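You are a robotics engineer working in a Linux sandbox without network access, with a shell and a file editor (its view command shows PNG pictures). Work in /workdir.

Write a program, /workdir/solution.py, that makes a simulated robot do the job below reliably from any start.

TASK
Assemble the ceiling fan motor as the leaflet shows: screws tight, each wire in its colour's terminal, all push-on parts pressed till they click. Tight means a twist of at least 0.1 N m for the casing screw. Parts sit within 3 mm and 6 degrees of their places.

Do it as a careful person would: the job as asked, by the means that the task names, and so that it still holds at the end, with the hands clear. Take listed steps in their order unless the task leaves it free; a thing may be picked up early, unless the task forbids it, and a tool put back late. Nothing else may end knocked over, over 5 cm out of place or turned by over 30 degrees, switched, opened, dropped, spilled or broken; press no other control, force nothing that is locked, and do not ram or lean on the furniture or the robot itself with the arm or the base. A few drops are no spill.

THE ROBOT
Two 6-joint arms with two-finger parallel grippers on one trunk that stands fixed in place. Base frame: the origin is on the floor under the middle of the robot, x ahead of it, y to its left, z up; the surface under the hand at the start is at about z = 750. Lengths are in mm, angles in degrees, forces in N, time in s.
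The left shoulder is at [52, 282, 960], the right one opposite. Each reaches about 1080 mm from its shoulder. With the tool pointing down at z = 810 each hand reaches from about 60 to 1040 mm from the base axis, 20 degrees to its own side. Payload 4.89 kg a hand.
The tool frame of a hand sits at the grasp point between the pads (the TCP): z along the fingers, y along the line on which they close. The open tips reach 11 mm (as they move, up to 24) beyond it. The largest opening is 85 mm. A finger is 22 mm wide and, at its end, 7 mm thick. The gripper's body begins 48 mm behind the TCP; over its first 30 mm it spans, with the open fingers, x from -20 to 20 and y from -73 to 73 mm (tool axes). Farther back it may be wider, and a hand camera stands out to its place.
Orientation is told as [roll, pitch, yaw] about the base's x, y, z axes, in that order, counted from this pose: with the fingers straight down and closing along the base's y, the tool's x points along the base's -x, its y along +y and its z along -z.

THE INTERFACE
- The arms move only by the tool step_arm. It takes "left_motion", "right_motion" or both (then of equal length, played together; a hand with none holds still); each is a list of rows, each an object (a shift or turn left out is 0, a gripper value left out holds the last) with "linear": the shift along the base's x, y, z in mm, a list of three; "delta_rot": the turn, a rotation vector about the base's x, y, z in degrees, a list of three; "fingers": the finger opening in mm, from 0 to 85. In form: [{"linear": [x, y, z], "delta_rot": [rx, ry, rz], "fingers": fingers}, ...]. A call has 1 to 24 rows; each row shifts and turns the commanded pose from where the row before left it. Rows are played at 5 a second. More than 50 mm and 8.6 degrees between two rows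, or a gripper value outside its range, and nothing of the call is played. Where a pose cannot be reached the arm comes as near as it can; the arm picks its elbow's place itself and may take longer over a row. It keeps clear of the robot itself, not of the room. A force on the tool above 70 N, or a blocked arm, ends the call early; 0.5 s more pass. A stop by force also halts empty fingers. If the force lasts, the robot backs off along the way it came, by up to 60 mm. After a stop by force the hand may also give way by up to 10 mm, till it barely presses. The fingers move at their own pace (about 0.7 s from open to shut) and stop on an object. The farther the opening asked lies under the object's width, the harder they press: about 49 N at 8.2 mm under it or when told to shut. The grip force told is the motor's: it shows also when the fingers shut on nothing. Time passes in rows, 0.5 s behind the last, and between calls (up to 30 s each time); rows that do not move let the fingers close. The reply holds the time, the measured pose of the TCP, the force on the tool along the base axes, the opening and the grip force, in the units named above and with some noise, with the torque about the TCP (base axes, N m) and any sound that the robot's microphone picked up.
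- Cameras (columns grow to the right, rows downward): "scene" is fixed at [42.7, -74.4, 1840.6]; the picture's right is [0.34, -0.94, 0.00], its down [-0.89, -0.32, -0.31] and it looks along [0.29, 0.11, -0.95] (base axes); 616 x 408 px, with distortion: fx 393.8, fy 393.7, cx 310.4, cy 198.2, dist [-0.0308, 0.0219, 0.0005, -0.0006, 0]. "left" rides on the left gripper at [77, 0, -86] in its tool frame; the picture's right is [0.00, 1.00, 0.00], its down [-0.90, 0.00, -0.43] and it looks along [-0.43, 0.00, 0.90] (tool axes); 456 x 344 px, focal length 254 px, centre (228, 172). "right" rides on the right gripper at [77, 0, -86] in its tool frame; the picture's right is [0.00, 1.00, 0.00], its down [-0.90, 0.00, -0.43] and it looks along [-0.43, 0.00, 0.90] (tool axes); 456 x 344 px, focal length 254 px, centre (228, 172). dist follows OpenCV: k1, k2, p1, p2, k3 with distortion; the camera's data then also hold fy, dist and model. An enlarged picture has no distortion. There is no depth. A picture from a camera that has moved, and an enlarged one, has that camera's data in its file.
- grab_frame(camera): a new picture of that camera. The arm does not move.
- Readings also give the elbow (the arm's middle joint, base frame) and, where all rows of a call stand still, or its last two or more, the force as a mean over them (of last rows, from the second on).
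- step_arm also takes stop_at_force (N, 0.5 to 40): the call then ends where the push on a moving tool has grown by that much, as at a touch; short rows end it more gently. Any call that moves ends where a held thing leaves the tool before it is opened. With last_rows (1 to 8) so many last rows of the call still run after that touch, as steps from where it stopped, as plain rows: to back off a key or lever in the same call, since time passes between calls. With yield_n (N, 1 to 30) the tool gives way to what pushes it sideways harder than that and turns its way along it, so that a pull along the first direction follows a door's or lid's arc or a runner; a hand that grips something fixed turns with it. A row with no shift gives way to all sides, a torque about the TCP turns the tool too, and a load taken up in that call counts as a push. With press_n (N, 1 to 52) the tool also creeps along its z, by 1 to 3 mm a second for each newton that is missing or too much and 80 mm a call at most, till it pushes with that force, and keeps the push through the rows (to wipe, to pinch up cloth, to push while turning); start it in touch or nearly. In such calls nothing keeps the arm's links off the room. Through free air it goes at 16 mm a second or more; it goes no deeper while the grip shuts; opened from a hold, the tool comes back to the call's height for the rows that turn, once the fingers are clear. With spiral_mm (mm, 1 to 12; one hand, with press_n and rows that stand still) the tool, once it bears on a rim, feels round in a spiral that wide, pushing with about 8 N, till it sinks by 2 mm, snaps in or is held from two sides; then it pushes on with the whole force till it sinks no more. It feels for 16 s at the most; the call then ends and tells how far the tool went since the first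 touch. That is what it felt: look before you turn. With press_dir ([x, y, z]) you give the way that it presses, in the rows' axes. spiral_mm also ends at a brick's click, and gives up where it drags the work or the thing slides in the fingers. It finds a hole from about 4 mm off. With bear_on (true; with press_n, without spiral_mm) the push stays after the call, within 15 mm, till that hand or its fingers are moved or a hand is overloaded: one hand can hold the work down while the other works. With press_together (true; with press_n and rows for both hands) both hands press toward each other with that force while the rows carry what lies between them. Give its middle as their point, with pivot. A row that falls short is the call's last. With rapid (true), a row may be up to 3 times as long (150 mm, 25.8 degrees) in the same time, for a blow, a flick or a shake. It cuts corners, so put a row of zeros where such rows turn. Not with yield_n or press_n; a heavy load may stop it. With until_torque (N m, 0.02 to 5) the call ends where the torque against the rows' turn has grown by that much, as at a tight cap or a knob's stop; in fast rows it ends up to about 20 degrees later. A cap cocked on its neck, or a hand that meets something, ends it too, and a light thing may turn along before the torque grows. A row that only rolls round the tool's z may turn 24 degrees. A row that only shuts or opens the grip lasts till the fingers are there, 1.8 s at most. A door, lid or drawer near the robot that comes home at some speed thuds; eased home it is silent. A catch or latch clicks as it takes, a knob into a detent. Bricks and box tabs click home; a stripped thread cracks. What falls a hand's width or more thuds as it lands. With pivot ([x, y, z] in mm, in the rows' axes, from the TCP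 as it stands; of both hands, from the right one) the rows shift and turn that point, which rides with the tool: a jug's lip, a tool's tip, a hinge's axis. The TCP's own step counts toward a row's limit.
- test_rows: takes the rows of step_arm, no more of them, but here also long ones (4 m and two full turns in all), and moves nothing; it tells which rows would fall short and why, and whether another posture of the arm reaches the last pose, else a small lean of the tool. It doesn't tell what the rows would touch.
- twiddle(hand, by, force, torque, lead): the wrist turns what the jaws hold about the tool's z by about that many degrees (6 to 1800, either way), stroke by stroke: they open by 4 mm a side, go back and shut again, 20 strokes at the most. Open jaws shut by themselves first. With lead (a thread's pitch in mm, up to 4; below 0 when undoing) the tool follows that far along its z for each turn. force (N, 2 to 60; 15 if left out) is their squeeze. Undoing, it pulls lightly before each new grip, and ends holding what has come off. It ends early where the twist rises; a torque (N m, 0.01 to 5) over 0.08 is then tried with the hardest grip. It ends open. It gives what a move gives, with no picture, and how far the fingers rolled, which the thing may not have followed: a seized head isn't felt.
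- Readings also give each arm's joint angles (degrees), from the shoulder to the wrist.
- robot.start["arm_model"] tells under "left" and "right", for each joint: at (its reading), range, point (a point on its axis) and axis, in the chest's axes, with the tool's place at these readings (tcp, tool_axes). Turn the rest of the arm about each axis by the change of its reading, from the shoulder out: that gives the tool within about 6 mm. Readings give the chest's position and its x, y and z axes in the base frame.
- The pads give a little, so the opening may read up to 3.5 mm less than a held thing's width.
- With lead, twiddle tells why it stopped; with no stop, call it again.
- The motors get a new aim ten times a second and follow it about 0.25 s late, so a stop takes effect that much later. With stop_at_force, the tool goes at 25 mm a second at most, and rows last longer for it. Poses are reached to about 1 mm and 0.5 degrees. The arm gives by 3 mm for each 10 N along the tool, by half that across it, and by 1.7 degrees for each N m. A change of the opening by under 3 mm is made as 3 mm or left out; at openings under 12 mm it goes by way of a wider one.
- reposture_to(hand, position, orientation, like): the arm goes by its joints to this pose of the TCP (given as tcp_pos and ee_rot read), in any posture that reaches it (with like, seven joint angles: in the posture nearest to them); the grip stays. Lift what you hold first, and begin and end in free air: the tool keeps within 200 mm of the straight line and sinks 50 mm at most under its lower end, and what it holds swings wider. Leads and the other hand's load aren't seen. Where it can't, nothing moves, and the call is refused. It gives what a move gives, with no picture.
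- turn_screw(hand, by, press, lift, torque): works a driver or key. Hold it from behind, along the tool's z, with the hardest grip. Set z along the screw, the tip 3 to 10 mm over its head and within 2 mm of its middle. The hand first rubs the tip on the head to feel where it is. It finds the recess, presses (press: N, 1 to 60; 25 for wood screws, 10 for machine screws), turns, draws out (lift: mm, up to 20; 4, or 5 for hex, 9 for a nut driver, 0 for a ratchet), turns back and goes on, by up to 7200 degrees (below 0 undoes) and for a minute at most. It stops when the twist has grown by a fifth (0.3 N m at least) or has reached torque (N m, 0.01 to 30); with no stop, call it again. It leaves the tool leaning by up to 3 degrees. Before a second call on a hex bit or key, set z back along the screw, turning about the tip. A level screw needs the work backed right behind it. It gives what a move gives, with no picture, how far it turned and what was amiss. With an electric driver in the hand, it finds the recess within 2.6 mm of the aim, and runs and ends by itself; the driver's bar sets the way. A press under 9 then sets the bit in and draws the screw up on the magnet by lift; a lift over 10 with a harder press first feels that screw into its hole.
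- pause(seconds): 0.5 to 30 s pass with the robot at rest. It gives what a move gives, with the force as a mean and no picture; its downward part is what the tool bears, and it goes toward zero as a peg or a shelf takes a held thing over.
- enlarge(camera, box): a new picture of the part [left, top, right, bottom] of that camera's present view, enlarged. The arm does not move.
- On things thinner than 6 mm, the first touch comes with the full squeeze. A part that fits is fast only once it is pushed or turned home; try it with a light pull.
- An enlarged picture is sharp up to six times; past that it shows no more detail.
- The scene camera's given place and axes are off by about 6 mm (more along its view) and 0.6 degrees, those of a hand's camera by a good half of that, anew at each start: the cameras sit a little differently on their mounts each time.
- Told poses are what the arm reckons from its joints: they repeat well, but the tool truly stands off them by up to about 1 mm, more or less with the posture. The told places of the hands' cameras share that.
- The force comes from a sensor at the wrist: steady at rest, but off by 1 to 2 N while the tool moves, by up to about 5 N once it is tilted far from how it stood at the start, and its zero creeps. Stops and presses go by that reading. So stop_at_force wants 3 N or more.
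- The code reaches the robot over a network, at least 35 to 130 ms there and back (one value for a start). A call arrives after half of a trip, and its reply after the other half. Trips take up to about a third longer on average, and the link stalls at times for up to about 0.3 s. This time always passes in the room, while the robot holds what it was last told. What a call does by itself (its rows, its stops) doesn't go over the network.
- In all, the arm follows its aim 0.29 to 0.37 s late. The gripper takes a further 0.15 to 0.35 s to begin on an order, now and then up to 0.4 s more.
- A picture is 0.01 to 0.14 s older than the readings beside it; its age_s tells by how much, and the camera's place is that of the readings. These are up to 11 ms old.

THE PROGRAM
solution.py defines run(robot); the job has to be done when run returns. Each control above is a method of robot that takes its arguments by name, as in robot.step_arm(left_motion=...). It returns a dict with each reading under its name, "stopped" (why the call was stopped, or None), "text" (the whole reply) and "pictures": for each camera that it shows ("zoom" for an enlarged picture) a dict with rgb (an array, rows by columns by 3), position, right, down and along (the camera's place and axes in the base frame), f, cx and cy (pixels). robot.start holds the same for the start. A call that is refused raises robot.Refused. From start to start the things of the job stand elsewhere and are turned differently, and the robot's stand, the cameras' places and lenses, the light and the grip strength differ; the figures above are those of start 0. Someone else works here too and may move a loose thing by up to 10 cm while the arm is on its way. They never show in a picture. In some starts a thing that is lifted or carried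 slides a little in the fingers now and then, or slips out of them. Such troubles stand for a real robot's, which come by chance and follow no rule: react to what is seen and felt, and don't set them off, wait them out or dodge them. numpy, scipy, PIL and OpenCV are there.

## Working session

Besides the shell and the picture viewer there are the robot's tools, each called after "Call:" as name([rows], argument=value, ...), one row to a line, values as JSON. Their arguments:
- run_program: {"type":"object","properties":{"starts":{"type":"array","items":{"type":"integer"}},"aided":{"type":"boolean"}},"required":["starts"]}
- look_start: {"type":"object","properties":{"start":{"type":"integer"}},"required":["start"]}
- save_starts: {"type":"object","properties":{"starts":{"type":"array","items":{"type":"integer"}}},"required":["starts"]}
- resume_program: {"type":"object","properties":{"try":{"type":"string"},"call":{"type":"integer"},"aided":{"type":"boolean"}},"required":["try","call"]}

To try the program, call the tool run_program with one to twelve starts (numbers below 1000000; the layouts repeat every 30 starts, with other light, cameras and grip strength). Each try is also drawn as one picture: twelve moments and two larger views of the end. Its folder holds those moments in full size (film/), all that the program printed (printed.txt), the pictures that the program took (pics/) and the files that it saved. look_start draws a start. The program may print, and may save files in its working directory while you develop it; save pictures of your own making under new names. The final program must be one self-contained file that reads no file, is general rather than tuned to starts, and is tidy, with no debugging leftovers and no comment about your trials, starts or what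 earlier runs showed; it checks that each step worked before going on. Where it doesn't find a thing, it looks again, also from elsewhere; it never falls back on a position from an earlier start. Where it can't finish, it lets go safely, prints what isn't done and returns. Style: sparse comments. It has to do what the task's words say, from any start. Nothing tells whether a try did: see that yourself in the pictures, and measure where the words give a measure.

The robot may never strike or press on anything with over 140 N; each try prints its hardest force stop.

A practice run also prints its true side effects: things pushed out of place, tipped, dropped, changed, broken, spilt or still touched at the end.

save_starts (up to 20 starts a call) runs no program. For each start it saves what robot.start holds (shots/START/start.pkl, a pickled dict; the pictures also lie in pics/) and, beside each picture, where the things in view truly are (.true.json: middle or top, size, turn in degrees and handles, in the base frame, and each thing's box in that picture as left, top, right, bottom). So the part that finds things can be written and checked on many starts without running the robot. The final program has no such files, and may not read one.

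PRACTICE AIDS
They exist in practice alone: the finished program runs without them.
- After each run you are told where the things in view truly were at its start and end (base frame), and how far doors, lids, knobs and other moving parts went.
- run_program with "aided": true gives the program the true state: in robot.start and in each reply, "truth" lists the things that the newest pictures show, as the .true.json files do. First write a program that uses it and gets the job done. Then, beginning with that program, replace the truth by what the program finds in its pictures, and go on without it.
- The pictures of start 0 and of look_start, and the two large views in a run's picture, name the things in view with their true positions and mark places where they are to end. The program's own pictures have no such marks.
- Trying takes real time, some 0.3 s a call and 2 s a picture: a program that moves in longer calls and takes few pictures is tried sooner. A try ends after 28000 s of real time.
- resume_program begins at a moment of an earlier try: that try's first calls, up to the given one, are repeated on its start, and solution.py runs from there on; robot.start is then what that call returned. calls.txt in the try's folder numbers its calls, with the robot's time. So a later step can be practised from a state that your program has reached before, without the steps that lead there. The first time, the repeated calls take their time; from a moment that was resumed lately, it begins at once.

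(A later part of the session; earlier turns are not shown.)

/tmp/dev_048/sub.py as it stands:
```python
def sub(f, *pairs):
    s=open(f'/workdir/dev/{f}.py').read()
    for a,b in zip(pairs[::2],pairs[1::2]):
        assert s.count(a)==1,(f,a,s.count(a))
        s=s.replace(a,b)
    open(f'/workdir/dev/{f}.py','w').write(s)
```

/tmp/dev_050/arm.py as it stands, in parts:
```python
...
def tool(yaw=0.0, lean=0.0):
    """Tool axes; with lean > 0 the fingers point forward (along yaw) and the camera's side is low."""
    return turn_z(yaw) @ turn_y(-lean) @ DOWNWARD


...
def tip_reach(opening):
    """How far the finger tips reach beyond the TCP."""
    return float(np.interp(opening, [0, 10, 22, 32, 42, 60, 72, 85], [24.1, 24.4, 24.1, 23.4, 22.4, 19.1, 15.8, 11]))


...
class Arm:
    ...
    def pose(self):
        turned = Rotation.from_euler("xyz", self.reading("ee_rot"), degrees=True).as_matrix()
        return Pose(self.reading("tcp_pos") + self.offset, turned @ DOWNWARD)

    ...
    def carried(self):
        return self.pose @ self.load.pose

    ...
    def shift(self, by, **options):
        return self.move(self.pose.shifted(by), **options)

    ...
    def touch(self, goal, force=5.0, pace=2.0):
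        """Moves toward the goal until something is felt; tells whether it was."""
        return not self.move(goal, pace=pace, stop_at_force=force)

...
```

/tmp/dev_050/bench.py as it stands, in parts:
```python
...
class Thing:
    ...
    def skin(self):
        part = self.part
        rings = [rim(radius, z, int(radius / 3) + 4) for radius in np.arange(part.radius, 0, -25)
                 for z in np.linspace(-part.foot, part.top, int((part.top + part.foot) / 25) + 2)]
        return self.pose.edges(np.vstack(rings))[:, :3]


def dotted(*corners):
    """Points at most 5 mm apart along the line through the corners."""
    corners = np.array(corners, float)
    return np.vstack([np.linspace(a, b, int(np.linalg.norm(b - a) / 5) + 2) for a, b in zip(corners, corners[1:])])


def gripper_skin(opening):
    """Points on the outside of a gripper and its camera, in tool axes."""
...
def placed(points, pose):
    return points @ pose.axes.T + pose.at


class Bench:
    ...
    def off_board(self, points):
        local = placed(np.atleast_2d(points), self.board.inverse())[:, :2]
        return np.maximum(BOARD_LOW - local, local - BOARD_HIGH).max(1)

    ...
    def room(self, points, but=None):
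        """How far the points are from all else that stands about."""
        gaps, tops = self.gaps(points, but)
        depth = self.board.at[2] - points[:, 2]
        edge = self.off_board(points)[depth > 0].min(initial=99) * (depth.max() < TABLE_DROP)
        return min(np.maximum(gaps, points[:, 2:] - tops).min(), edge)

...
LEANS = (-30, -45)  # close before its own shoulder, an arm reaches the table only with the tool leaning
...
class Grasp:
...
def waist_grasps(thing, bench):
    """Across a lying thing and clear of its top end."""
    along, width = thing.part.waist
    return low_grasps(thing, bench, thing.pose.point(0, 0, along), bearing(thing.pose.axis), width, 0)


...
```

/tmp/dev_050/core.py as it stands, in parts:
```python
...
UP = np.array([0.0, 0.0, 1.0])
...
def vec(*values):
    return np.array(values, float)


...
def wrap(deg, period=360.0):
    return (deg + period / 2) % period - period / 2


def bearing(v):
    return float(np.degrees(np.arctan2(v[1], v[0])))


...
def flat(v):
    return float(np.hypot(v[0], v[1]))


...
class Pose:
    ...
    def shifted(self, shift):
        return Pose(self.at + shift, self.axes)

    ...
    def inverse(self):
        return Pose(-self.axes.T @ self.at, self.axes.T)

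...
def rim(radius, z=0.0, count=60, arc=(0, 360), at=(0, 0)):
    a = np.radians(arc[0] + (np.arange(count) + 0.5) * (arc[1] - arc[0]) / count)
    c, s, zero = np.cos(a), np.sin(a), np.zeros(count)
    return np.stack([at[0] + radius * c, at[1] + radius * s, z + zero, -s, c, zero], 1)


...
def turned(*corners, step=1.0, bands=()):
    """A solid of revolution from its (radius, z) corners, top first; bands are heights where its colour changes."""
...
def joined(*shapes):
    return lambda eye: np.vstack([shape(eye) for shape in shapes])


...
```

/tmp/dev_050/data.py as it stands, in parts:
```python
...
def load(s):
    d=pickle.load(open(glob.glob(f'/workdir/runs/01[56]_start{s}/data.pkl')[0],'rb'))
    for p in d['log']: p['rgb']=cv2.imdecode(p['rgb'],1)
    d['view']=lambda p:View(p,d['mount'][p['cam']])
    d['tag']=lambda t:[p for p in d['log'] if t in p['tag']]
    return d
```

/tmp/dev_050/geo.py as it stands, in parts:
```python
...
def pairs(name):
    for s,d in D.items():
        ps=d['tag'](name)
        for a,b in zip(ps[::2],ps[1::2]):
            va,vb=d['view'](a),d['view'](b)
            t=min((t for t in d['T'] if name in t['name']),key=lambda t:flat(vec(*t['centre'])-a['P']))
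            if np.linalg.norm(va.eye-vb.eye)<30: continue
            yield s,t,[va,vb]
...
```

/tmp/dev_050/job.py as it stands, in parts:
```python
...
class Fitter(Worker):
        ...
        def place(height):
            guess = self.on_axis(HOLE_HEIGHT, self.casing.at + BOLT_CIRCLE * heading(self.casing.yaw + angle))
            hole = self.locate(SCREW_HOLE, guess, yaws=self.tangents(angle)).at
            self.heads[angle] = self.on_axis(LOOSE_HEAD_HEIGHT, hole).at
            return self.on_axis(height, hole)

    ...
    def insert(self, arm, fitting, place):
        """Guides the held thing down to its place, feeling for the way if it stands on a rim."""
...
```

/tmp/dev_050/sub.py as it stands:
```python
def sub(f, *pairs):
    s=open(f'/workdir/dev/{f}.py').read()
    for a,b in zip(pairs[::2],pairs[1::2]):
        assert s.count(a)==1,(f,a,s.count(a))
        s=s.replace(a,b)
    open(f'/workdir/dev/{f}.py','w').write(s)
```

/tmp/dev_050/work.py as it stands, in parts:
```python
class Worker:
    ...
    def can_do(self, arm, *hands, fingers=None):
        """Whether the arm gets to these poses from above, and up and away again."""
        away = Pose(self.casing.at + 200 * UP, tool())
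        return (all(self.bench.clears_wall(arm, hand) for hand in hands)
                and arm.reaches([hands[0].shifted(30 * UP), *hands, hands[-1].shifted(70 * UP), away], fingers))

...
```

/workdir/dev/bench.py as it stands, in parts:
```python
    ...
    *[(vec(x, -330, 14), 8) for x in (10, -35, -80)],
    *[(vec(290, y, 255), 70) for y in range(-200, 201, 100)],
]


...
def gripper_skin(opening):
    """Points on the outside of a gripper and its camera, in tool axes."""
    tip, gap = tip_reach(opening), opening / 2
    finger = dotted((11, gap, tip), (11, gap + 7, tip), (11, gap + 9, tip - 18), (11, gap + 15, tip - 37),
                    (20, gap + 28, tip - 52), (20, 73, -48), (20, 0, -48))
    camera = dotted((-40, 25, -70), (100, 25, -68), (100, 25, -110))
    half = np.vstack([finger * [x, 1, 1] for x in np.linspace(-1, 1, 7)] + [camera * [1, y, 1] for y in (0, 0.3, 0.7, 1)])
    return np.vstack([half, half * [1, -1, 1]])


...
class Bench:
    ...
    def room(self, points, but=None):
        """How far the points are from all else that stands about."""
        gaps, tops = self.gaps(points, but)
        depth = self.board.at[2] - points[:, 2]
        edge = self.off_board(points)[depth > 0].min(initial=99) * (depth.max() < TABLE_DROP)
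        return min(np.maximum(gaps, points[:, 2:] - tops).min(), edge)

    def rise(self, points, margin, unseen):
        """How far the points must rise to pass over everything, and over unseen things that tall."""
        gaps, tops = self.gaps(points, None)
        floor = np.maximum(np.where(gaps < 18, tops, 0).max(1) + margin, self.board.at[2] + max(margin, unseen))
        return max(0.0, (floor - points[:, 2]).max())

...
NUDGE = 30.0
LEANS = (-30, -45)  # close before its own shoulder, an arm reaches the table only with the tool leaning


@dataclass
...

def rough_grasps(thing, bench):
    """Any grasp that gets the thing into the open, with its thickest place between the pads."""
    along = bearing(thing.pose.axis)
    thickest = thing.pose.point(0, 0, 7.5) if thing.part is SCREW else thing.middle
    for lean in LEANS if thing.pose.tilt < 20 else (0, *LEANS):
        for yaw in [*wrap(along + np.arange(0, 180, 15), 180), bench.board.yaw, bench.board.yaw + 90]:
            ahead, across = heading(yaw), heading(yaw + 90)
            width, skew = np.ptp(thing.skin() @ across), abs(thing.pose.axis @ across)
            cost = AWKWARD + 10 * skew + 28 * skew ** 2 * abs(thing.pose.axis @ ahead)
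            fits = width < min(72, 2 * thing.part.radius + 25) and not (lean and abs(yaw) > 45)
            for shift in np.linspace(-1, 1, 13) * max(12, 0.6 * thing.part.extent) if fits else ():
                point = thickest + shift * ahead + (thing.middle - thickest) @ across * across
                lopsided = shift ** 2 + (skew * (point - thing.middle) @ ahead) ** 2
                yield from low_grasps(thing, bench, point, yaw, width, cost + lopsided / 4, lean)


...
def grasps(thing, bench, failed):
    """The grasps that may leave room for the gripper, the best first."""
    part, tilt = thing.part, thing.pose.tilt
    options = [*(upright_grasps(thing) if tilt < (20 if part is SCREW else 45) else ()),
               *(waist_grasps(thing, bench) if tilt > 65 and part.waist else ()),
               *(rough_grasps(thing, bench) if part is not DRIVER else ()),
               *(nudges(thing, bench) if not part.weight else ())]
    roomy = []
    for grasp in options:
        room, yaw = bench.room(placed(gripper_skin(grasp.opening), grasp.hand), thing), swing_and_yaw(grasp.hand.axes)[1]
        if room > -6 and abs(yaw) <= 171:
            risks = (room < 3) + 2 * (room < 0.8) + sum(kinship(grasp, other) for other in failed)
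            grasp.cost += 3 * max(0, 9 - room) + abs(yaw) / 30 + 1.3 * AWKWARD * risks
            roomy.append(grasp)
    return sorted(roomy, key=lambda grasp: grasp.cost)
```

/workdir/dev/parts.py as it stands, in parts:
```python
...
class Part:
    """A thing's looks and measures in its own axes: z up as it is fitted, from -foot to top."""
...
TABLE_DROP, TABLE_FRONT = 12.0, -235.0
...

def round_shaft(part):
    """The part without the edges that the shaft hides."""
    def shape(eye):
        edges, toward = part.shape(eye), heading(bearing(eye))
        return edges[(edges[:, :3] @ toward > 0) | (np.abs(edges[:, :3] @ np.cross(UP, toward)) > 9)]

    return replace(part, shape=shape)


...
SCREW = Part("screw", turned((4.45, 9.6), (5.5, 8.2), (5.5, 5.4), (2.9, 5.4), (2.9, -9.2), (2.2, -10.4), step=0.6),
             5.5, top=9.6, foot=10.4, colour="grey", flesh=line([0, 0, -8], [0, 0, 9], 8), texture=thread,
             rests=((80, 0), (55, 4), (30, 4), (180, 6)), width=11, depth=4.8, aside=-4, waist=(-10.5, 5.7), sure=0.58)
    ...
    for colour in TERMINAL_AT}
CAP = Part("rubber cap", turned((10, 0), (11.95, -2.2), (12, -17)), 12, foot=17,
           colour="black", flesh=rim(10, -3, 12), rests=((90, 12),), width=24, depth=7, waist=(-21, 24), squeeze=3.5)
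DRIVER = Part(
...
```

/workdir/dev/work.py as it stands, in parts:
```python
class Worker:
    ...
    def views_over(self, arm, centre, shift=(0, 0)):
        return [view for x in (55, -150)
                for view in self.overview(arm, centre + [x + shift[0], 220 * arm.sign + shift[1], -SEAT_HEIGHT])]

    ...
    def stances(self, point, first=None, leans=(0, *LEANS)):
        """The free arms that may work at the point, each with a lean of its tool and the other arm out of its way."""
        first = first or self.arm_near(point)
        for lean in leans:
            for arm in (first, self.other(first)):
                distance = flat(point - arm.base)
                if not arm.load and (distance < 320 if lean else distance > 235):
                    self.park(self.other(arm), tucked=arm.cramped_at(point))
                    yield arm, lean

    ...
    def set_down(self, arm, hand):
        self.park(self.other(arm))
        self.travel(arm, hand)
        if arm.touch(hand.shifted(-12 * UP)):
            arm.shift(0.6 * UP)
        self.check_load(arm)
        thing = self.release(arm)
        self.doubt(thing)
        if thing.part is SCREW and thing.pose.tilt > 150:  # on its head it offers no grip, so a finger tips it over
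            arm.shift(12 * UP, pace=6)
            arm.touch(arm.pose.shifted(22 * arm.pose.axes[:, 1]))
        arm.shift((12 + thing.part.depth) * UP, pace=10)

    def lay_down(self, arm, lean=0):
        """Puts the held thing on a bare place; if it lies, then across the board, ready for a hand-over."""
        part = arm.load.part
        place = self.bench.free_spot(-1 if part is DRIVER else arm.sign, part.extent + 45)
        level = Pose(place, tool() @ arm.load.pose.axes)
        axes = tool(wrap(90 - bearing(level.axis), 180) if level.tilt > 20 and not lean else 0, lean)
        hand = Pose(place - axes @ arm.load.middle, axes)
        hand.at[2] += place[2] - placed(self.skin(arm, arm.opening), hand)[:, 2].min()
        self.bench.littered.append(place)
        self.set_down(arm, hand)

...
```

```bash
cd /workdir && python3 - <<'E'
import sys; sys.path.insert(0,'dev')
from sub import sub
sub('parts','''def round_shaft(part):''','''def cap_mouth(eye):
    below = -17 - eye[2]
    return np.vstack([rim(9.6, -17, 60 * (below > 0)), rim(8.2, -15.6, 60 * (below > flat(eye)))])


def round_shaft(part):''',
'''CAP = Part("rubber cap", turned((10, 0), (11.95, -2.2), (12, -17)), 12, foot=17,
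           colour="black", flesh=rim(10, -3, 12), rests=((90, 12),), width=24, depth=7, waist=(-21, 24), squeeze=3.5)''',
'''CAP = Part("rubber cap", joined(turned((10, 0), (11.95, -2.2), (12, -17)), cap_mouth), 12, foot=17, colour="black",
           flesh=rim(10, -3, 12), rests=((90, 12), (180, 0)), width=24, depth=7, waist=(-21, 24), squeeze=3.5)''')
sub('bench','''    *[(vec(290, y, 255), 70) for y in range(-200, 201, 100)],
]
''',''']
# The leaflet leans back behind the board; these bound the places that it may take.
LEAFLET_FOOT, LEAFLET_SLOPE, LEAFLET_SIDE, LEAFLET_TOP = 185.0, 0.36, 265.0, 255.0
''',
'''    camera = dotted((-40, 25, -70), (100, 25, -68), (100, 25, -110))
    half = np.vstack([finger * [x, 1, 1] for x in np.linspace(-1, 1, 7)] + [camera * [1, y, 1] for y in (0, 0.3, 0.7, 1)])
''','''    camera = dotted((-40, 25, -70), (100, 25, -68), (100, 25, -110))
    half = np.vstack([*[finger * [x, 1, 1] for x in np.linspace(-1, 1, 7)], *[camera * [1, y, 1] for y in (0, 0.3, 0.7, 1)],
                      dotted((-42, 25, -110), (-48, 35, -290))])
''',
'''"""Points on the outside of a gripper and its camera, in tool axes."""''','''"""Points on the outside of a gripper, its camera and its wrist, in tool axes."""''',
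'''        depth = self.board.at[2] - points[:, 2]
        edge = self.off_board(points)[depth > 0].min(initial=99) * (depth.max() < TABLE_DROP)
        return min(np.maximum(gaps, points[:, 2:] - tops).min(), edge)
''','''        x, y, z = placed(points, self.board.inverse()).T
        edge = self.off_board(points)[z < 0].min(initial=99) * (z.min() > -TABLE_DROP)
        leaflet = np.maximum(LEAFLET_FOOT + LEAFLET_SLOPE * z - x, np.abs(y) - LEAFLET_SIDE)[z > 60].min(initial=99)
        return min(np.maximum(gaps, points[:, 2:] - tops).min(), edge, leaflet)
''',
'''        floor = np.maximum(np.where(gaps < 18, tops, 0).max(1) + margin, self.board.at[2] + max(margin, unseen))
''','''        x, y, _ = placed(points, self.board.inverse()).T
        leaflet = np.clip((x + 10 - LEAFLET_FOOT) / LEAFLET_SLOPE, 0, LEAFLET_TOP) * (np.abs(y) < LEAFLET_SIDE + 18)
        floor = np.maximum(np.where(gaps < 18, tops, 0).max(1) + margin, self.board.at[2] + np.maximum(leaflet + margin, unseen))
''')
sub('work','''LEANS = (-30, -45)  # close before its own shoulder, an arm reaches the table only with the tool leaning
''','''LEANS = (-30, -45)  # close before its own shoulder, an arm reaches the table only with the tool leaning
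FORWARD, BACKWARD = 28, -55  # a thing taken with the one lean and laid down with the other is tipped onto its side
''',
'''def rough_grasps(thing, bench):''','''def tipping_grasps(thing):
    """For a thing that stands on its top end."""
    width = thing.part.waist[1]
    for yaw in range(-90, 91, 15):
        axes = tool(yaw, FORWARD)
        yield Grasp(Pose(thing.middle - axes @ vec(-3, 0, tip_reach(width)), axes), width, width + 12, final=False, lean=FORWARD)


def rough_grasps(thing, bench):''',
'''    for lean in LEANS if thing.pose.tilt < 20 else (0, *LEANS):''','''    for lean in (0, FORWARD, *LEANS)[thing.pose.tilt < 20:]:''',
'''               *(waist_grasps(thing, bench) if tilt > 65 and part.waist else ()),
''','''               *(waist_grasps(thing, bench) if 65 < tilt < 120 and part.waist else ()),
               *(tipping_grasps(thing) if tilt > 150 and part.waist else ()),
''',
'''for x in (55, -150)''','''for x in (135, -5, -145)''',
'''(distance < 320 if lean else distance > 235)''','''(distance < 320 if lean < 0 else distance > 235)''',
'''        if thing.part is SCREW and thing.pose.tilt > 150:  # on its head it offers no grip, so a finger tips it over
            arm.shift(12 * UP, pace=6)
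            arm.touch(arm.pose.shifted(22 * arm.pose.axes[:, 1]))
''','',
'''    def lay_down(self, arm, lean=0):''','''    def landing(self, arm, place, axes):
        """The tool pose with these axes that has the held thing down on the place."""
        hand = Pose(place - axes @ arm.load.middle, axes)
        return hand.shifted((place[2] - placed(self.skin(arm, arm.opening), hand)[:, 2].min()) * UP)

    def lay_down(self, arm, lean=0):''',
'''        axes = tool(wrap(90 - bearing(level.axis), 180) if level.tilt > 20 and not lean else 0, lean)
        hand = Pose(place - axes @ arm.load.middle, axes)
        hand.at[2] += place[2] - placed(self.skin(arm, arm.opening), hand)[:, 2].min()
''','''        hand = self.landing(arm, place, tool(wrap(90 - bearing(level.axis), 180) if level.tilt > 20 and not lean else 0, lean))
        if lean == FORWARD and arm.carried.tilt > 150:
            tipped = [self.landing(arm, place, tool(yaw * arm.sign, BACKWARD)) for yaw in (60, 45, 75, 30, 90, 0, -30, -60)]
            tipped.sort(key=lambda hand: -min(15, self.bench.room(placed(gripper_skin(arm.opening + 8), hand))))
            hand = next((hand for hand in tipped if self.can_do(arm, hand)), hand)
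''')
E
cat dev/t24.py; cat dev/insp.py | head -30
```

```text
import re,glob,collections,numpy as np,sys
D=collections.defaultdict(list); S=collections.defaultdict(list)
for lg in sorted(glob.glob(f'/workdir/runs/{sys.argv[1]}*/log.txt')):
    for l in open(lg):
        m=re.match(r'#\d+ t\d+ (measure|in hand) ([a-z ]+) <([-\d.]+),([-\d.]+),([-\d.]+) .*?> <([-\d.]+),([-\d.]+),([-\d.]+) t([\d.]+).*> ([\d.]+)',l)
        if m:
            v=np.array(m.groups()[2:],float); D[m[1]+' '+m[2]].append((np.hypot(*(v[3:5]-v[:2])),v[5]-v[2],v[6],v[7]))
        m=re.match(r'#\d+ t\d+ (inspect [a-z ]+) (left|right) <.*> ([\d.]+)',l) or re.match(r'#\d+ t\d+ (measure (terminal )?holder) <.*> ([\d.]+)',l) or re.match(r'#\d+ t\d+ ((bit)) .* ([\d.]+)$',l)
        if m: S[m[1]].append(float(m[3]))
for k,v in sorted(D.items()):
    v=np.array(v); P=lambda c:np.percentile(v[:,c],[0,10,50,90,100]).round(2 if c==3 else 1)
    print(k,len(v),'lat',P(0)[2:],'dz',P(1),'share',P(3)[:3])
for k,v in sorted(S.items()): print(k,len(v),np.percentile(v,[0,10,25,50,90]).round(2))
import sys,re,glob,collections,numpy as np
# insp.py RUN: per part, scores of inspections that were on a true thing / not
good=collections.defaultdict(list); bad=collections.defaultdict(list)
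for lg in sorted(glob.glob(f'/workdir/runs/{int(sys.argv[1]):03d}_start*/log.txt')):
    s=lg.split('start')[1].split('/')[0]; L=open(lg).read().split('\n')
    for i,l in enumerate(L):
        if re.search('FAILED|TROUBLE|NOT HOME',l): print(s,l[:140])
        m=re.match(r'#(\d+) t\d+ inspect (.*) (left|right) <([-\d.]+),([-\d.]+),([-\d.]+) t([\d.]+).*> ([-\d.]+)',l)
        if not m: continue
        p=np.array([float(m[4]),float(m[5])]); best=None
        for q in L[i+1:i+5]:
            t=re.match(r'   truth .* \[([-\d]+),([-\d]+),([-\d]+)\] z.* tilt (\d+)',q)
            if not t: break
            d=np.hypot(*(p-[float(t[1]),float(t[2])]))
            if best is None or d<best[0]: best=(d,float(t[4]))
        ok=best and best[0]<(12 if m[2] in('terminal holder','rubber cap','stator') or 'wire' in m[2] else 4) and abs(min(float(m[7]),180-float(m[7]))-min(best[1],180-best[1]))<(5 if m[2]=='stator' else 15)
        if best is None and m[2]=='screwdriver': ok=float(m[8])>.45
        (good if ok else bad)[m[2]].append((float(m[8]),f'{s}:{m[1]}'))
for k in good: print(k, len(good[k]),'low',[f'{a:.2f}@{b}' for a,b in sorted(good[k])[:3]],'| false',len(bad[k]),[f'{a:.2f}@{b}' for a,b in sorted(bad[k])[::-1][:3]])Traceback (most recent call last):
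  File "<stdin>", line 39, in <module>
  File "/workdir/dev/sub.py", line 4, in sub
    assert s.count(a)==1,(f,a,s.count(a))
           ^^^^^^^^^^^^^
AssertionError: ('work', 'LEANS = (-30, -45)  # close before its own shoulder, an arm reaches the table only with the tool leaning\n', 0)
```

```bash
cd /workdir && cat >> dev/sub.py <<'E'
def anysub(*pairs):
    for a,b in zip(pairs[::2],pairs[1::2]):
        fs=[f for f in ('core','parts','arm','setup','bench','work','job','main') if a in open(f'/workdir/dev/{f}.py').read()]
        assert len(fs)==1,(a,fs)
        sub(fs[0],a,b)
E
python3 - <<'E'
import sys; sys.path.insert(0,'dev')
from sub import anysub
anysub('''LEANS = (-30, -45)  # close before its own shoulder, an arm reaches the table only with the tool leaning
''','''LEANS = (-30, -45)  # close before its own shoulder, an arm reaches the table only with the tool leaning
FORWARD, BACKWARD = 28, -55  # a thing taken with the one lean and laid down with the other is tipped onto its side
''',
'''def rough_grasps(thing, bench):''','''def tipping_grasps(thing):
    """For a thing that stands on its top end."""
    width = thing.part.waist[1]
    for yaw in range(-90, 91, 15):
        axes = tool(yaw, FORWARD)
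        yield Grasp(Pose(thing.middle - axes @ vec(-3, 0, tip_reach(width)), axes), width, width + 12, final=False, lean=FORWARD)


def rough_grasps(thing, bench):''',
'''    for lean in LEANS if thing.pose.tilt < 20 else (0, *LEANS):''','''    for lean in (FORWARD, *LEANS) if thing.pose.tilt < 20 else (0, FORWARD, *LEANS):''',
'''               *(waist_grasps(thing, bench) if tilt > 65 and part.waist else ()),
''','''               *(waist_grasps(thing, bench) if 65 < tilt < 120 and part.waist else ()),
               *(tipping_grasps(thing) if tilt > 150 and part.waist else ()),
''',
'''for x in (55, -150)''','''for x in (135, -5, -145)''',
'''(distance < 320 if lean else distance > 235)''','''(distance < 320 if lean < 0 else distance > 235)''',
'''        if thing.part is SCREW and thing.pose.tilt > 150:  # on its head it offers no grip, so a finger tips it over
            arm.shift(12 * UP, pace=6)
            arm.touch(arm.pose.shifted(22 * arm.pose.axes[:, 1]))
''','',
'''    def lay_down(self, arm, lean=0):''','''    def landing(self, arm, place, axes):
        """The tool pose with these axes that has the held thing down on the place."""
        hand = Pose(place - axes @ arm.load.middle, axes)
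        return hand.shifted((place[2] - placed(self.skin(arm, arm.opening), hand)[:, 2].min()) * UP)

    def lay_down(self, arm, lean=0):''',
'''        axes = tool(wrap(90 - bearing(level.axis), 180) if level.tilt > 20 and not lean else 0, lean)
        hand = Pose(place - axes @ arm.load.middle, axes)
        hand.at[2] += place[2] - placed(self.skin(arm, arm.opening), hand)[:, 2].min()
''','''        hand = self.landing(arm, place, tool(wrap(90 - bearing(level.axis), 180) if level.tilt > 20 and not lean else 0, lean))
        if lean == FORWARD and arm.carried.tilt > 150:
            tipped = [self.landing(arm, place, tool(yaw * arm.sign, BACKWARD)) for yaw in (60, 45, 75, 30, 90, 0, -30, -60)]
            tipped.sort(key=lambda hand: -min(15, self.bench.room(placed(gripper_skin(arm.opening + 8), hand))))
            hand = next((hand for hand in tipped if self.can_do(arm, hand)), hand)
''')
E
cat dev/lib0.py; grep -l "d\*.pkl\|d0" dev/t*.py | tail -5; cat dev/t30.py
```

```text
import numpy as np, json, pickle
from scipy.spatial.transform import Rotation as Rot
from PIL import Image
R0=np.diag([-1.,1,-1])
CAM_P=np.array([77.,0,-86]); 
_a=np.radians(25.55)
CAM_R=np.array([[0,1,0],[-np.cos(_a),0,-np.sin(_a)],[-np.sin(_a),0,np.cos(_a)]]).T
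def rv(v): return Rot.from_rotvec(np.radians(v)).as_matrix()
def Rz(a): return rv([0,0,a])
def Ry(a): return rv([0,a,0])
def Rx(a): return rv([a,0,0])
class B:
    def __init__(s,robot): s.robot=robot; s.r=robot.start; s.n=0
    def pose(s,h): return np.array(s.r[h+'_tcp_pos']),Rot.from_euler('xyz',s.r[h+'_ee_rot'],degrees=True).as_matrix()@R0
    def show(s,h,tag=''):
        r=s.r; print(tag,'t',r['t'],r[h+'_tcp_pos'],r[h+'_ee_rot'],'F',r[h+'_force'],'T',r[h+'_ft_torque'],'op',r[h+'_opening'],r[h+'_gripper_force'],r['stopped'],[l for l in r['text'].split('\n') if not l.startswith(('left','right','chest','t:'))])
    def rows(s,h,rows,**k):
        s.r=s.robot.step_arm(**{h+'_motion':rows},**k); return s.r
    def go(s,h,p,R=None,step=40,fingers=None,**k):
        p0,Ra=s.pose(h); R=Ra if R is None else R
        d=np.array(p,float)-p0; w=np.degrees(Rot.from_matrix(R@Ra.T).as_rotvec())
        n=int(max(1,np.ceil(np.linalg.norm(d)/step),np.ceil(np.linalg.norm(w)/8)))
        rows=[{'linear':list(d/n),'delta_rot':list(w/n)} for _ in range(n)]
        if fingers is not None: rows[0]['fingers']=fingers
        for i in range(0,n,24): s.rows(h,rows[i:i+24],**k)
    def grip(s,h,w): s.rows(h,[{'fingers':w}])
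    def look(s,h,pt,dist,az=0,tilt=25.55):
        R=Rz(az)@Ry(25.55-tilt)@R0
        p=np.array(pt)-dist*(R@CAM_R[:,2])-R@CAM_P
        s.go(h,p,R)
        s.rows(h,[{}]*2)
    def zoom(s,h,pt,size):
        p,R=s.pose(h); c=CAM_R.T@(R.T@(np.array(pt)-p)-CAM_P)
        u,v=228+253.5*c[0]/c[2],172+253.5*c[1]/c[2]; w=253.5*size/c[2]/2
        return s.robot.enlarge(camera=h,box=[u-w*1.32,v-w,u+w*1.32,v+w])['pictures']['zoom']
dev/t11.py
dev/t12.py
dev/t13.py
dev/t8.py
exec(open('/workdir/dev/t29.py').read().split("if __name__")[0])
import collections
cv2.setNumThreads(1)
C=pickle.load(open('/tmp/cases.pkl','rb')); n=0; K=collections.Counter()
for c in C:
    part=byname[c['name']]; t=c['truth']
    there=bool(t and c['off']<20+.25*part.extent)
    if len(c['scores'])>1 or there:
        key=c['name'],there,len(c['scores']); K[key]+=1
        if K[key]>(3 if len(c['scores'])>1 else 1): continue
        n+=1
        if n%2!=int(sys.argv[1]): continue
        v=shot(c['f'])['views']; t0=time.process_time()
        p,s=identify_fallen(part,v,c['near']-(part.top-part.foot)/2*UP,762,12+.1*(2.1*part.extent+28))
        print(c['name'],'there' if there else 'NOT',c['f'][23:-4],c['scores'],'->',round(s,2),'off',t and round(c['off']),'err',t and round(np.linalg.norm(Thing(part,p).middle-t['centre'])),round(p.tilt),t and t['tilt'],round(time.process_time()-t0),'s',flush=True)
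```

```bash
cd /workdir && wc -l dev/*.py | tail -60 && cat dev/core.py
```

```text
    19 dev/insp.py
   482 dev/job.py
    35 dev/lib0.py
    14 dev/main.py
    10 dev/mv.py
   271 dev/parts.py
    11 dev/pv.py
    48 dev/setup.py
    11 dev/sub.py
    26 dev/t1.py
    10 dev/t10.py
    21 dev/t11.py
    11 dev/t12.py
    31 dev/t13.py
    22 dev/t14.py
    22 dev/t15.py
    21 dev/t16.py
    11 dev/t17.py
    15 dev/t18.py
    18 dev/t19.py
    31 dev/t2.py
    12 dev/t20.py
    16 dev/t21.py
    27 dev/t22.py
    13 dev/t23.py
    13 dev/t24.py
    14 dev/t25.py
    14 dev/t26.py
    17 dev/t27.py
    21 dev/t28.py
    30 dev/t29.py
     9 dev/t3.py
    15 dev/t30.py
    14 dev/t31.py
    16 dev/t32.py
    23 dev/t33.py
    15 dev/t34.py
    20 dev/t4.py
    18 dev/t5.py
    19 dev/t6.py
    23 dev/t7.py
    23 dev/t8.py
    18 dev/t9.py
    30 dev/util.py
    10 dev/vv.py
   413 dev/work.py
    45 dev/x1.py
    40 dev/x10.py
    24 dev/x11.py
    17 dev/x12.py
     9 dev/x13.py
    53 dev/x2.py
    40 dev/x3.py
    30 dev/x4.py
    24 dev/x5.py
    17 dev/x6.py
    12 dev/x7.py
    23 dev/x8.py
    21 dev/x9.py
  3676 total
import re
from dataclasses import dataclass, replace
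from typing import Callable

import cv2
import numpy as np
from scipy.optimize import least_squares
from scipy.spatial.transform import Rotation

UP = np.array([0.0, 0.0, 1.0])
DOWNWARD = np.diag([-1.0, 1.0, -1.0])

# Bounds on the logarithms of red over green, blue over green, and brightness against the picture's.
COLOURS = {
    "red": ((0.35, 9), (-0.35, 9), (-9, 9)),
    "blue": ((-9, 0), (0.24, 9), (-9, 9)),
    "brass": ((-0.2, 0.4), (-9, -0.12), (-9, 9)),
    "copper": ((0.3, 9), (-9, -0.25), (-9, 9)),
    "grey": ((-0.15, 0.13), (-0.18, 0.2), (-1.0, 9)),
    "black": ((-0.25, 0.25), (-0.3, 0.25), (-9, -0.4)),
}


def vec(*values):
    return np.array(values, float)


def unit(v):
    return np.asarray(v, float) / np.linalg.norm(v)


def turn(rotvec):
    return Rotation.from_rotvec(np.radians(rotvec)).as_matrix()


def turn_y(deg):
    return turn([0, deg, 0])


def turn_z(deg):
    return turn([0, 0, deg])


def rotvec(matrix):
    return np.degrees(Rotation.from_matrix(matrix).as_rotvec())


def turn_onto(a, b):
    """The smallest rotation that takes direction a to direction b."""
    axis = np.cross(unit(a), unit(b))
    size = np.linalg.norm(axis)
    return turn(axis / max(size, 1e-9) * np.degrees(np.arctan2(size, unit(a) @ unit(b))))


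def wrap(deg, period=360.0):
    return (deg + period / 2) % period - period / 2


def bearing(v):
    return float(np.degrees(np.arctan2(v[1], v[0])))


def heading(deg):
    return vec(np.cos(np.radians(deg)), np.sin(np.radians(deg)), 0)


def flat(v):
    return float(np.hypot(v[0], v[1]))


class View:
    """A picture with its camera; mount is the camera's correction (shift, turn) in its own axes."""

    def __init__(self, picture, mount=np.zeros(6), offset=np.zeros(3)):
        self.rgb = np.asarray(picture["rgb"], np.float32)[..., :3]
        self.told = (np.array(picture["position"], float) + offset,
                     np.array([picture["right"], picture["down"], picture["along"]], float).T)
        self.f = float(picture["f"])
        self.centre = vec(picture["cx"], picture["cy"]) - 0.5
        self.size = vec(self.rgb.shape[1], self.rgb.shape[0])
        self.log = np.log(cv2.GaussianBlur(self.rgb, (0, 0), 0.8) + 12)
        self.eye = self.told[0] + self.told[1] @ mount[:3]
        self.axes = self.told[1] @ turn(mount[3:])
        self.cache = {}

    def rebase(self, frame):
        self.eye, self.axes = frame.local(self.eye), frame.axes.T @ self.axes
        return self

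    def blurred(self, sigma):
        sigma = round(2 * sigma) / 2
        if sigma not in self.cache:
            self.cache[sigma] = cv2.GaussianBlur(self.log, (0, 0), sigma) if sigma > 0.9 else self.log
        return self.cache[sigma]

    def mask(self, colour):
        if colour not in self.cache:
            red, green, blue = np.moveaxis(self.log, 2, 0)
            tones = np.dstack([red - green, blue - green, green - np.percentile(green, 65)])
            low, high = np.array(COLOURS[colour]).T
            self.cache[colour] = np.all((tones > low) & (tones < high), axis=2).astype(np.float32)
        return self.cache[colour]

    def project(self, points):
        local = (np.asarray(points, float) - self.eye) @ self.axes
        return self.f * local[..., :2] / np.maximum(local[..., 2:], 1.0) + self.centre

    def ray(self, pixel):
        return unit(self.axes @ np.append((np.asarray(pixel) - self.centre) / self.f, 1))

    def on_level(self, pixel, z):
        ray = self.ray(pixel)
        return self.eye + ray * (z - self.eye[2]) / ray[2]

    def scale(self, point):
        return self.f / np.linalg.norm(point - self.eye)

    def inside(self, pixels, margin=2):
        return np.all((pixels >= margin) & (pixels <= self.size - 1 - margin), axis=-1)

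    def sample(self, image, pixels):
        grid = np.asarray(pixels, np.float32)
        grid = grid[None] if grid.ndim == 2 else grid
        out = cv2.remap(image, grid[..., 0], grid[..., 1], cv2.INTER_LINEAR, borderMode=cv2.BORDER_REPLICATE)
        return out[0] if np.ndim(pixels) == 2 else out


class Pose:
    def __init__(self, at, axes=np.eye(3)):
        self.at, self.axes = np.array(at, float), np.array(axes, float)

    @property
    def axis(self):
        return self.axes[:, 2]

    @property
    def tilt(self):
        return float(np.degrees(np.arccos(np.clip(self.axes[2, 2], -1, 1))))

    @property
    def yaw(self):
        return bearing((turn_onto(self.axis, UP) @ self.axes)[:, 0])

    def point(self, *local):
        return self.at + self.axes @ vec(*local)

    def local(self, point):
        return self.axes.T @ (point - self.at)

    def edges(self, edges):
        return np.hstack([edges[:, :3] @ self.axes.T + self.at, edges[:, 3:] @ self.axes.T])

    def shifted(self, shift):
        return Pose(self.at + shift, self.axes)

    def nudged(self, change):
        return Pose(self.at + change[:3], turn(change[3:]) @ self.axes)

    def inverse(self):
        return Pose(-self.axes.T @ self.at, self.axes.T)

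    def __matmul__(self, other):
        return Pose(self.point(*other.at), self.axes @ other.axes)


# A shape maps the eye's place to the edges seen from there: rows of point and tangent, in the part's axes.

def rim(radius, z=0.0, count=60, arc=(0, 360), at=(0, 0)):
    a = np.radians(arc[0] + (np.arange(count) + 0.5) * (arc[1] - arc[0]) / count)
    c, s, zero = np.cos(a), np.sin(a), np.zeros(count)
    return np.stack([at[0] + radius * c, at[1] + radius * s, z + zero, -s, c, zero], 1)


def line(a, b, count=12):
    a, b = np.asarray(a, float), np.asarray(b, float)
    t = (np.arange(count)[:, None] + 0.5) / count
    return np.hstack([a + t * (b - a), np.tile(unit(b - a), (count, 1))])


def turned(*corners, step=1.0, bands=()):
    """A solid of revolution from its (radius, z) corners, top first; bands are heights where its colour changes."""
    r, z = np.array([(0, corners[0][1]), *corners, (0, corners[-1][1])], float).T
    dr, dz = np.diff(r), np.diff(z)
    sharp = np.abs(wrap(np.degrees(np.diff(np.arctan2(dz, dr))))) > 40
    circles = [rim(radius, height, int(np.ceil(6.3 * radius / step))) for radius, height in corners]
    strides = np.geomspace(0.4, 1.5 * (z[0] - z[-1]), 16)[:, None, None]

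    def facing(points, i, eye):
        sight = eye - points
        outward = (sight[:, :2] * points[:, :2]).sum(1) / np.linalg.norm(points[:, :2], axis=1)
        return dr[i] * sight[:, 2] - dz[i] * outward > 0

    def shape(eye):
        edges = []
        for i, circle in enumerate(circles):
            above, below = facing(circle[:, :3], i, eye), facing(circle[:, :3], i + 1, eye)
            edges.append(circle[above | below if sharp[i] or z[i + 1] in bands else above ^ below])
        for i in np.flatnonzero(dz):
            cosine = (r[i] + dr[i] / dz[i] * (eye[2] - z[i])) / max(flat(eye), 1e-6)
            for side in (-1, 1) if abs(cosine) < 1 else ():
                spoke = heading(bearing(eye) + side * np.degrees(np.arccos(cosine)))
                ends = [r[k] * spoke + z[k] * UP for k in (i, i + 1)]
                edges.append(line(*ends, int(np.ceil(-dz[i] / step * flat(eye) / np.linalg.norm(eye)))))
        edges = np.vstack(edges)
        sight = eye - edges[:, :3]
        along = edges[:, :3] + strides * sight / np.linalg.norm(sight, axis=1, keepdims=True)
        buried = np.linalg.norm(along[..., :2], axis=2) < np.interp(-along[..., 2], -z, r, 0, 0) - 0.15
        return edges[~buried.any(0)]

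    return shape


def frame(low, high, z):
    corners = [(low[0], low[1], z), (high[0], low[1], z), (high[0], high[1], z), (low[0], high[1], z)]
    return np.vstack([line(a, b, int(flat(np.subtract(b, a)))) for a, b in zip(corners, corners[1:] + corners[:1])])


def fixed(*pieces):
    edges = np.vstack(pieces)
    return lambda eye: edges


def rims(*circles):
    return fixed(*[rim(radius, z) for radius, z in circles])


def joined(*shapes):
    return lambda eye: np.vstack([shape(eye) for shape in shapes])


def thrice(*pieces):
    return fixed(*[Pose(np.zeros(3), turn_z(angle)).edges(np.vstack(pieces)) for angle in (0, 120, 240)])


def trace(view, edges):
    pixels = view.project(edges[:, :3])
    along = view.project(edges[:, :3] + 0.05 * edges[:, 3:]) - pixels
    along /= np.linalg.norm(along, axis=1, keepdims=True) + 1e-12
    return pixels, np.stack([along[:, 1], -along[:, 0]], 1)


def nearest_edges(view, edges, reach):
    """For each model point, the picture's edge within reach (pixels) across it, and how clear it is."""
    pixels, normals = trace(view, edges)
    offsets = np.arange(-np.ceil(reach) - 1.5, np.ceil(reach) + 1.6, 0.5)
    strip = view.sample(view.log, pixels[:, None] + offsets[None, :, None] * normals[:, None])
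    slope = np.linalg.norm(strip[:, 2:] - strip[:, :-2], axis=2)
    offsets = offsets[1:-1]
    peak = (slope[:, 1:-1] >= slope[:, :-2]) & (slope[:, 1:-1] >= slope[:, 2:])
    merit = peak * np.sqrt(slope[:, 1:-1]) * np.exp(-(offsets[1:-1] / reach) ** 2)
    rows, best = np.arange(len(pixels)), merit.argmax(1) + 1
    before, at, after = slope[rows, best - 1], slope[rows, best], slope[rows, best + 1]
    shift = np.clip(0.25 * (after - before) / np.maximum(2 * at - before - after, 1e-6), -0.5, 0.5)
    weight = at ** 2 / (at ** 2 + 0.03 ** 2) * (merit.max(1) > 0) * view.inside(pixels)
    return pixels + (offsets[best] + shift)[:, None] * normals, normals, weight


def fit_pose(shape, guess, views, spread, reaches, start=np.zeros(6)):
    """Moves the shape onto the views' edges; spread is the trust in the guess (mm, degrees, base axes).
    Returns the pose and, for the worst view, the share of the shape's edges that were met."""
    change, spread = np.array(start), np.asarray(spread, float)
    for reach in reaches:
        pose = guess.nudged(change)
        seen = []
        for view in views:
            edges, scale = shape(pose.local(view.eye)), view.scale(pose.at)
            window = max(2.0, reach * scale)
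            seen.append((view, edges, scale, window, *nearest_edges(view, pose.edges(edges), window)))

        def misses(trial):
            moved = guess.nudged(trial)
            return [((view.project(edges[:, :3] @ moved.axes.T + moved.at) - at) * normal).sum(1) / (0.3 * window)
                    for view, edges, _, window, at, normal, _ in seen]

        clarity = np.concatenate([entry[-1] for entry in seen])
        for _ in range(4):
            miss = np.concatenate(misses(change))
            slopes = np.stack([(np.concatenate(misses(change + 0.01 * e)) - miss) / 0.01 for e in np.eye(6)], 1)
            weighted = slopes.T * (0.25 * clarity / (1 + miss ** 2))
            change -= np.linalg.solve(weighted @ slopes + np.diag(spread ** -2), weighted @ miss + change / spread ** 2)
    shares = [np.mean(weight * (np.abs(miss) * 0.3 * window < max(0.9, 0.3 * scale)))
              for miss, (_, _, scale, window, _, _, weight) in zip(misses(change), seen)]
    return guess.nudged(change), float(min(shares))


def edge_field(log, faint=0.04, pool=0.0):
    """The edges' doubled direction as two pictures, about 1 long where an edge is clear."""
    gx, gy = [cv2.Sobel(log, cv2.CV_32F, dx, 1 - dx, scale=0.125) for dx in (1, 0)]
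    xx, yy, xy = [cv2.GaussianBlur(w.sum(2), (0, 0), pool) if pool else w.sum(2) for w in (gx * gx, gy * gy, gx * gy)]
    return [wave / (xx + yy + np.float32(faint ** 2)) for wave in (xx - yy, 2 * xy)]


def rate_changes(shape, guess, view, changes, blur):
    """For each change of the pose, how well the shape then runs with the view's edges, and its pixels."""
    edges = guess.edges(shape(guess.local(view.eye)))
    edges = edges[np.linspace(0, len(edges) - 1, 120).astype(int)]
    angle = 2 * np.arctan2(*trace(view, edges)[1].T[::-1])
    turns = Rotation.from_rotvec(changes[:, 3:], degrees=True).as_matrix()
    pixels = view.project((edges[:, :3] - guess.at) @ turns.transpose(0, 2, 1) + guess.at + changes[:, None, :3])
    cosine, sine = [view.sample(wave, pixels) for wave in edge_field(view.blurred(blur * view.scale(guess.at)))]
    return (cosine * np.cos(angle) + sine * np.sin(angle)).mean(1), pixels


def home_in(shape, pose, views, grain):
    """Brings a rough pose near the views' edges by ever finer scatters of changes."""
    draws = np.random.default_rng(0)
    for size, blur in ((1, 2), (0.5, 1.4), (0.25, 1), (0.12, 0.6)):
        changes = draws.standard_t(4, (3000, 6)) * size * vec(2 * grain, 2 * grain, 4, 7, 7, 3)
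        pose = pose.nudged(changes[sum(rate_changes(shape, pose, view, changes, blur * grain)[0] for view in views).argmax()])
    return pose


def likely_changes(shape, guess, view, spread, blur):
    """The few changes of the pose, out of many scattered by spread, that suit the view's edges best."""
    draws = np.random.default_rng(0).standard_t(4, (12000, 6))
    changes = draws * spread
    score, pixels = rate_changes(shape, guess, view, changes, blur)
    best = []
    for i in np.argsort(0.01 * np.log1p(draws ** 2).sum(1) - score)[:600]:
        if all(np.abs(pixels[i] - pixels[k]).mean() > 0.6 * blur * view.scale(guess.at) for k in best):
            best.append(i)
    return changes[best[:12]]


class Sheet:
    """A view redrawn on the xy plane of a pose, half (mm) to each side, for matching a part by edge direction."""

    def __init__(self, view, part, plane, half, grain):
        self.view, self.part, self.plane, self.grain = view, part, plane, grain
        self.middle = int(np.ceil((half + 1.2 * part.extent) / grain))
        pixels, scale = self.grid(1), view.scale(plane.at)
        valid = view.inside(pixels, 3)
        self.field = [wave * valid for wave in edge_field(view.sample(view.blurred(0.5 * grain * scale), pixels))]
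        self.coloured = view.sample(view.mask(part.colour), pixels) * valid if part.colour else None
        self.distance = grain * np.hypot(*(np.indices(valid.shape) - self.middle))
        self.ripples = None
        if part.texture and scale > 4:
            detail = view.sample(view.log - view.blurred(0.3 * scale), self.grid(3))
            self.ripples = [wave[::3, ::3] * valid for wave in edge_field(detail, 0.008, 1.5 / grain)]

    def grid(self, fine):
        x, y = np.meshgrid(*[np.arange(-self.middle * fine, self.middle * fine + 1) * self.grain / fine] * 2)
        return self.view.project(self.plane.at + np.dstack([x, y]) @ self.plane.axes[:, :2].T)

    def spot(self, row, column):
        return self.plane.point((column - self.middle) * self.grain, (row - self.middle) * self.grain, 0)

    def cast(self, points):
        eye, local = self.plane.local(self.view.eye), (points - self.plane.at) @ self.plane.axes
        return (eye[:2] + (local[:, :2] - eye[:2]) * eye[2] / (eye[2] - local[:, 2:])) / self.grain

    @staticmethod
    def gather(image, cells, weights):
        size = int(np.abs(cells).max()) + 2
        stencil = np.zeros((2 * size + 1, 2 * size + 1), np.float32)
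        low, part = np.floor(cells).astype(int) + size, cells - np.floor(cells)
        for dx, dy in ((0, 0), (0, 1), (1, 0), (1, 1)):
            share = np.abs(1 - dx - part[:, 0]) * np.abs(1 - dy - part[:, 1]) / len(cells)
            np.add.at(stencil, (low[:, 1] + dy, low[:, 0] + dx), share * weights)
        return cv2.filter2D(image, -1, stencil, borderType=cv2.BORDER_CONSTANT)

    def agreement(self, field, edges):
        cells = self.cast(edges[:, :3])
        along = self.cast(edges[:, :3] + 0.05 * edges[:, 3:]) - cells
        angle = 2 * np.arctan2(along[:, 1], along[:, 0])
        return -self.gather(field[0], cells, np.cos(angle)) - self.gather(field[1], cells, np.sin(angle))

    def match(self, pose):
        """For each cell, how well the part fits when the pose is shifted from the plane's origin to that cell."""
        eye = pose.local(self.view.eye)
        score = self.agreement(self.field, pose.edges(self.part.shape(eye)))
        if self.ripples:
            share = 0.4 * np.clip(2 * flat(eye) / np.linalg.norm(eye) - 0.8, 0, 1)
            score += share * self.agreement(self.ripples, pose.edges(self.part.texture(eye)))
        if self.coloured is not None:
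            cover = self.gather(self.coloured, self.cast(pose.edges(self.part.flesh)[:, :3]), 1.0)
            score *= np.clip(0.2 + 1.3 * cover, 0, 1)
        return score

    def best(self, pose, radius, bonus=0.0):
        score = np.where(self.distance <= radius, self.match(pose) + bonus, -1)
        return Pose(self.spot(*np.unravel_index(score.argmax(), score.shape)), pose.axes), float(score.max())


def search(part, guess, view, radius, grain, depths=(0.0,), turns=(0.0,), normal=UP):
    """The best match of the part within radius of the guess, trying shifts along the line of sight and turns."""
    sight = unit(guess.at - view.eye)
    hits = []
    for depth in depths:
        plane = Pose(guess.at + depth * sight, turn_onto(UP, normal))
        sheet = Sheet(view, part, plane, radius, grain)
        hits += [sheet.best(Pose(plane.at, turn(angle * normal) @ guess.axes), radius) for angle in turns]
    return max(hits, key=lambda hit: hit[1])
```

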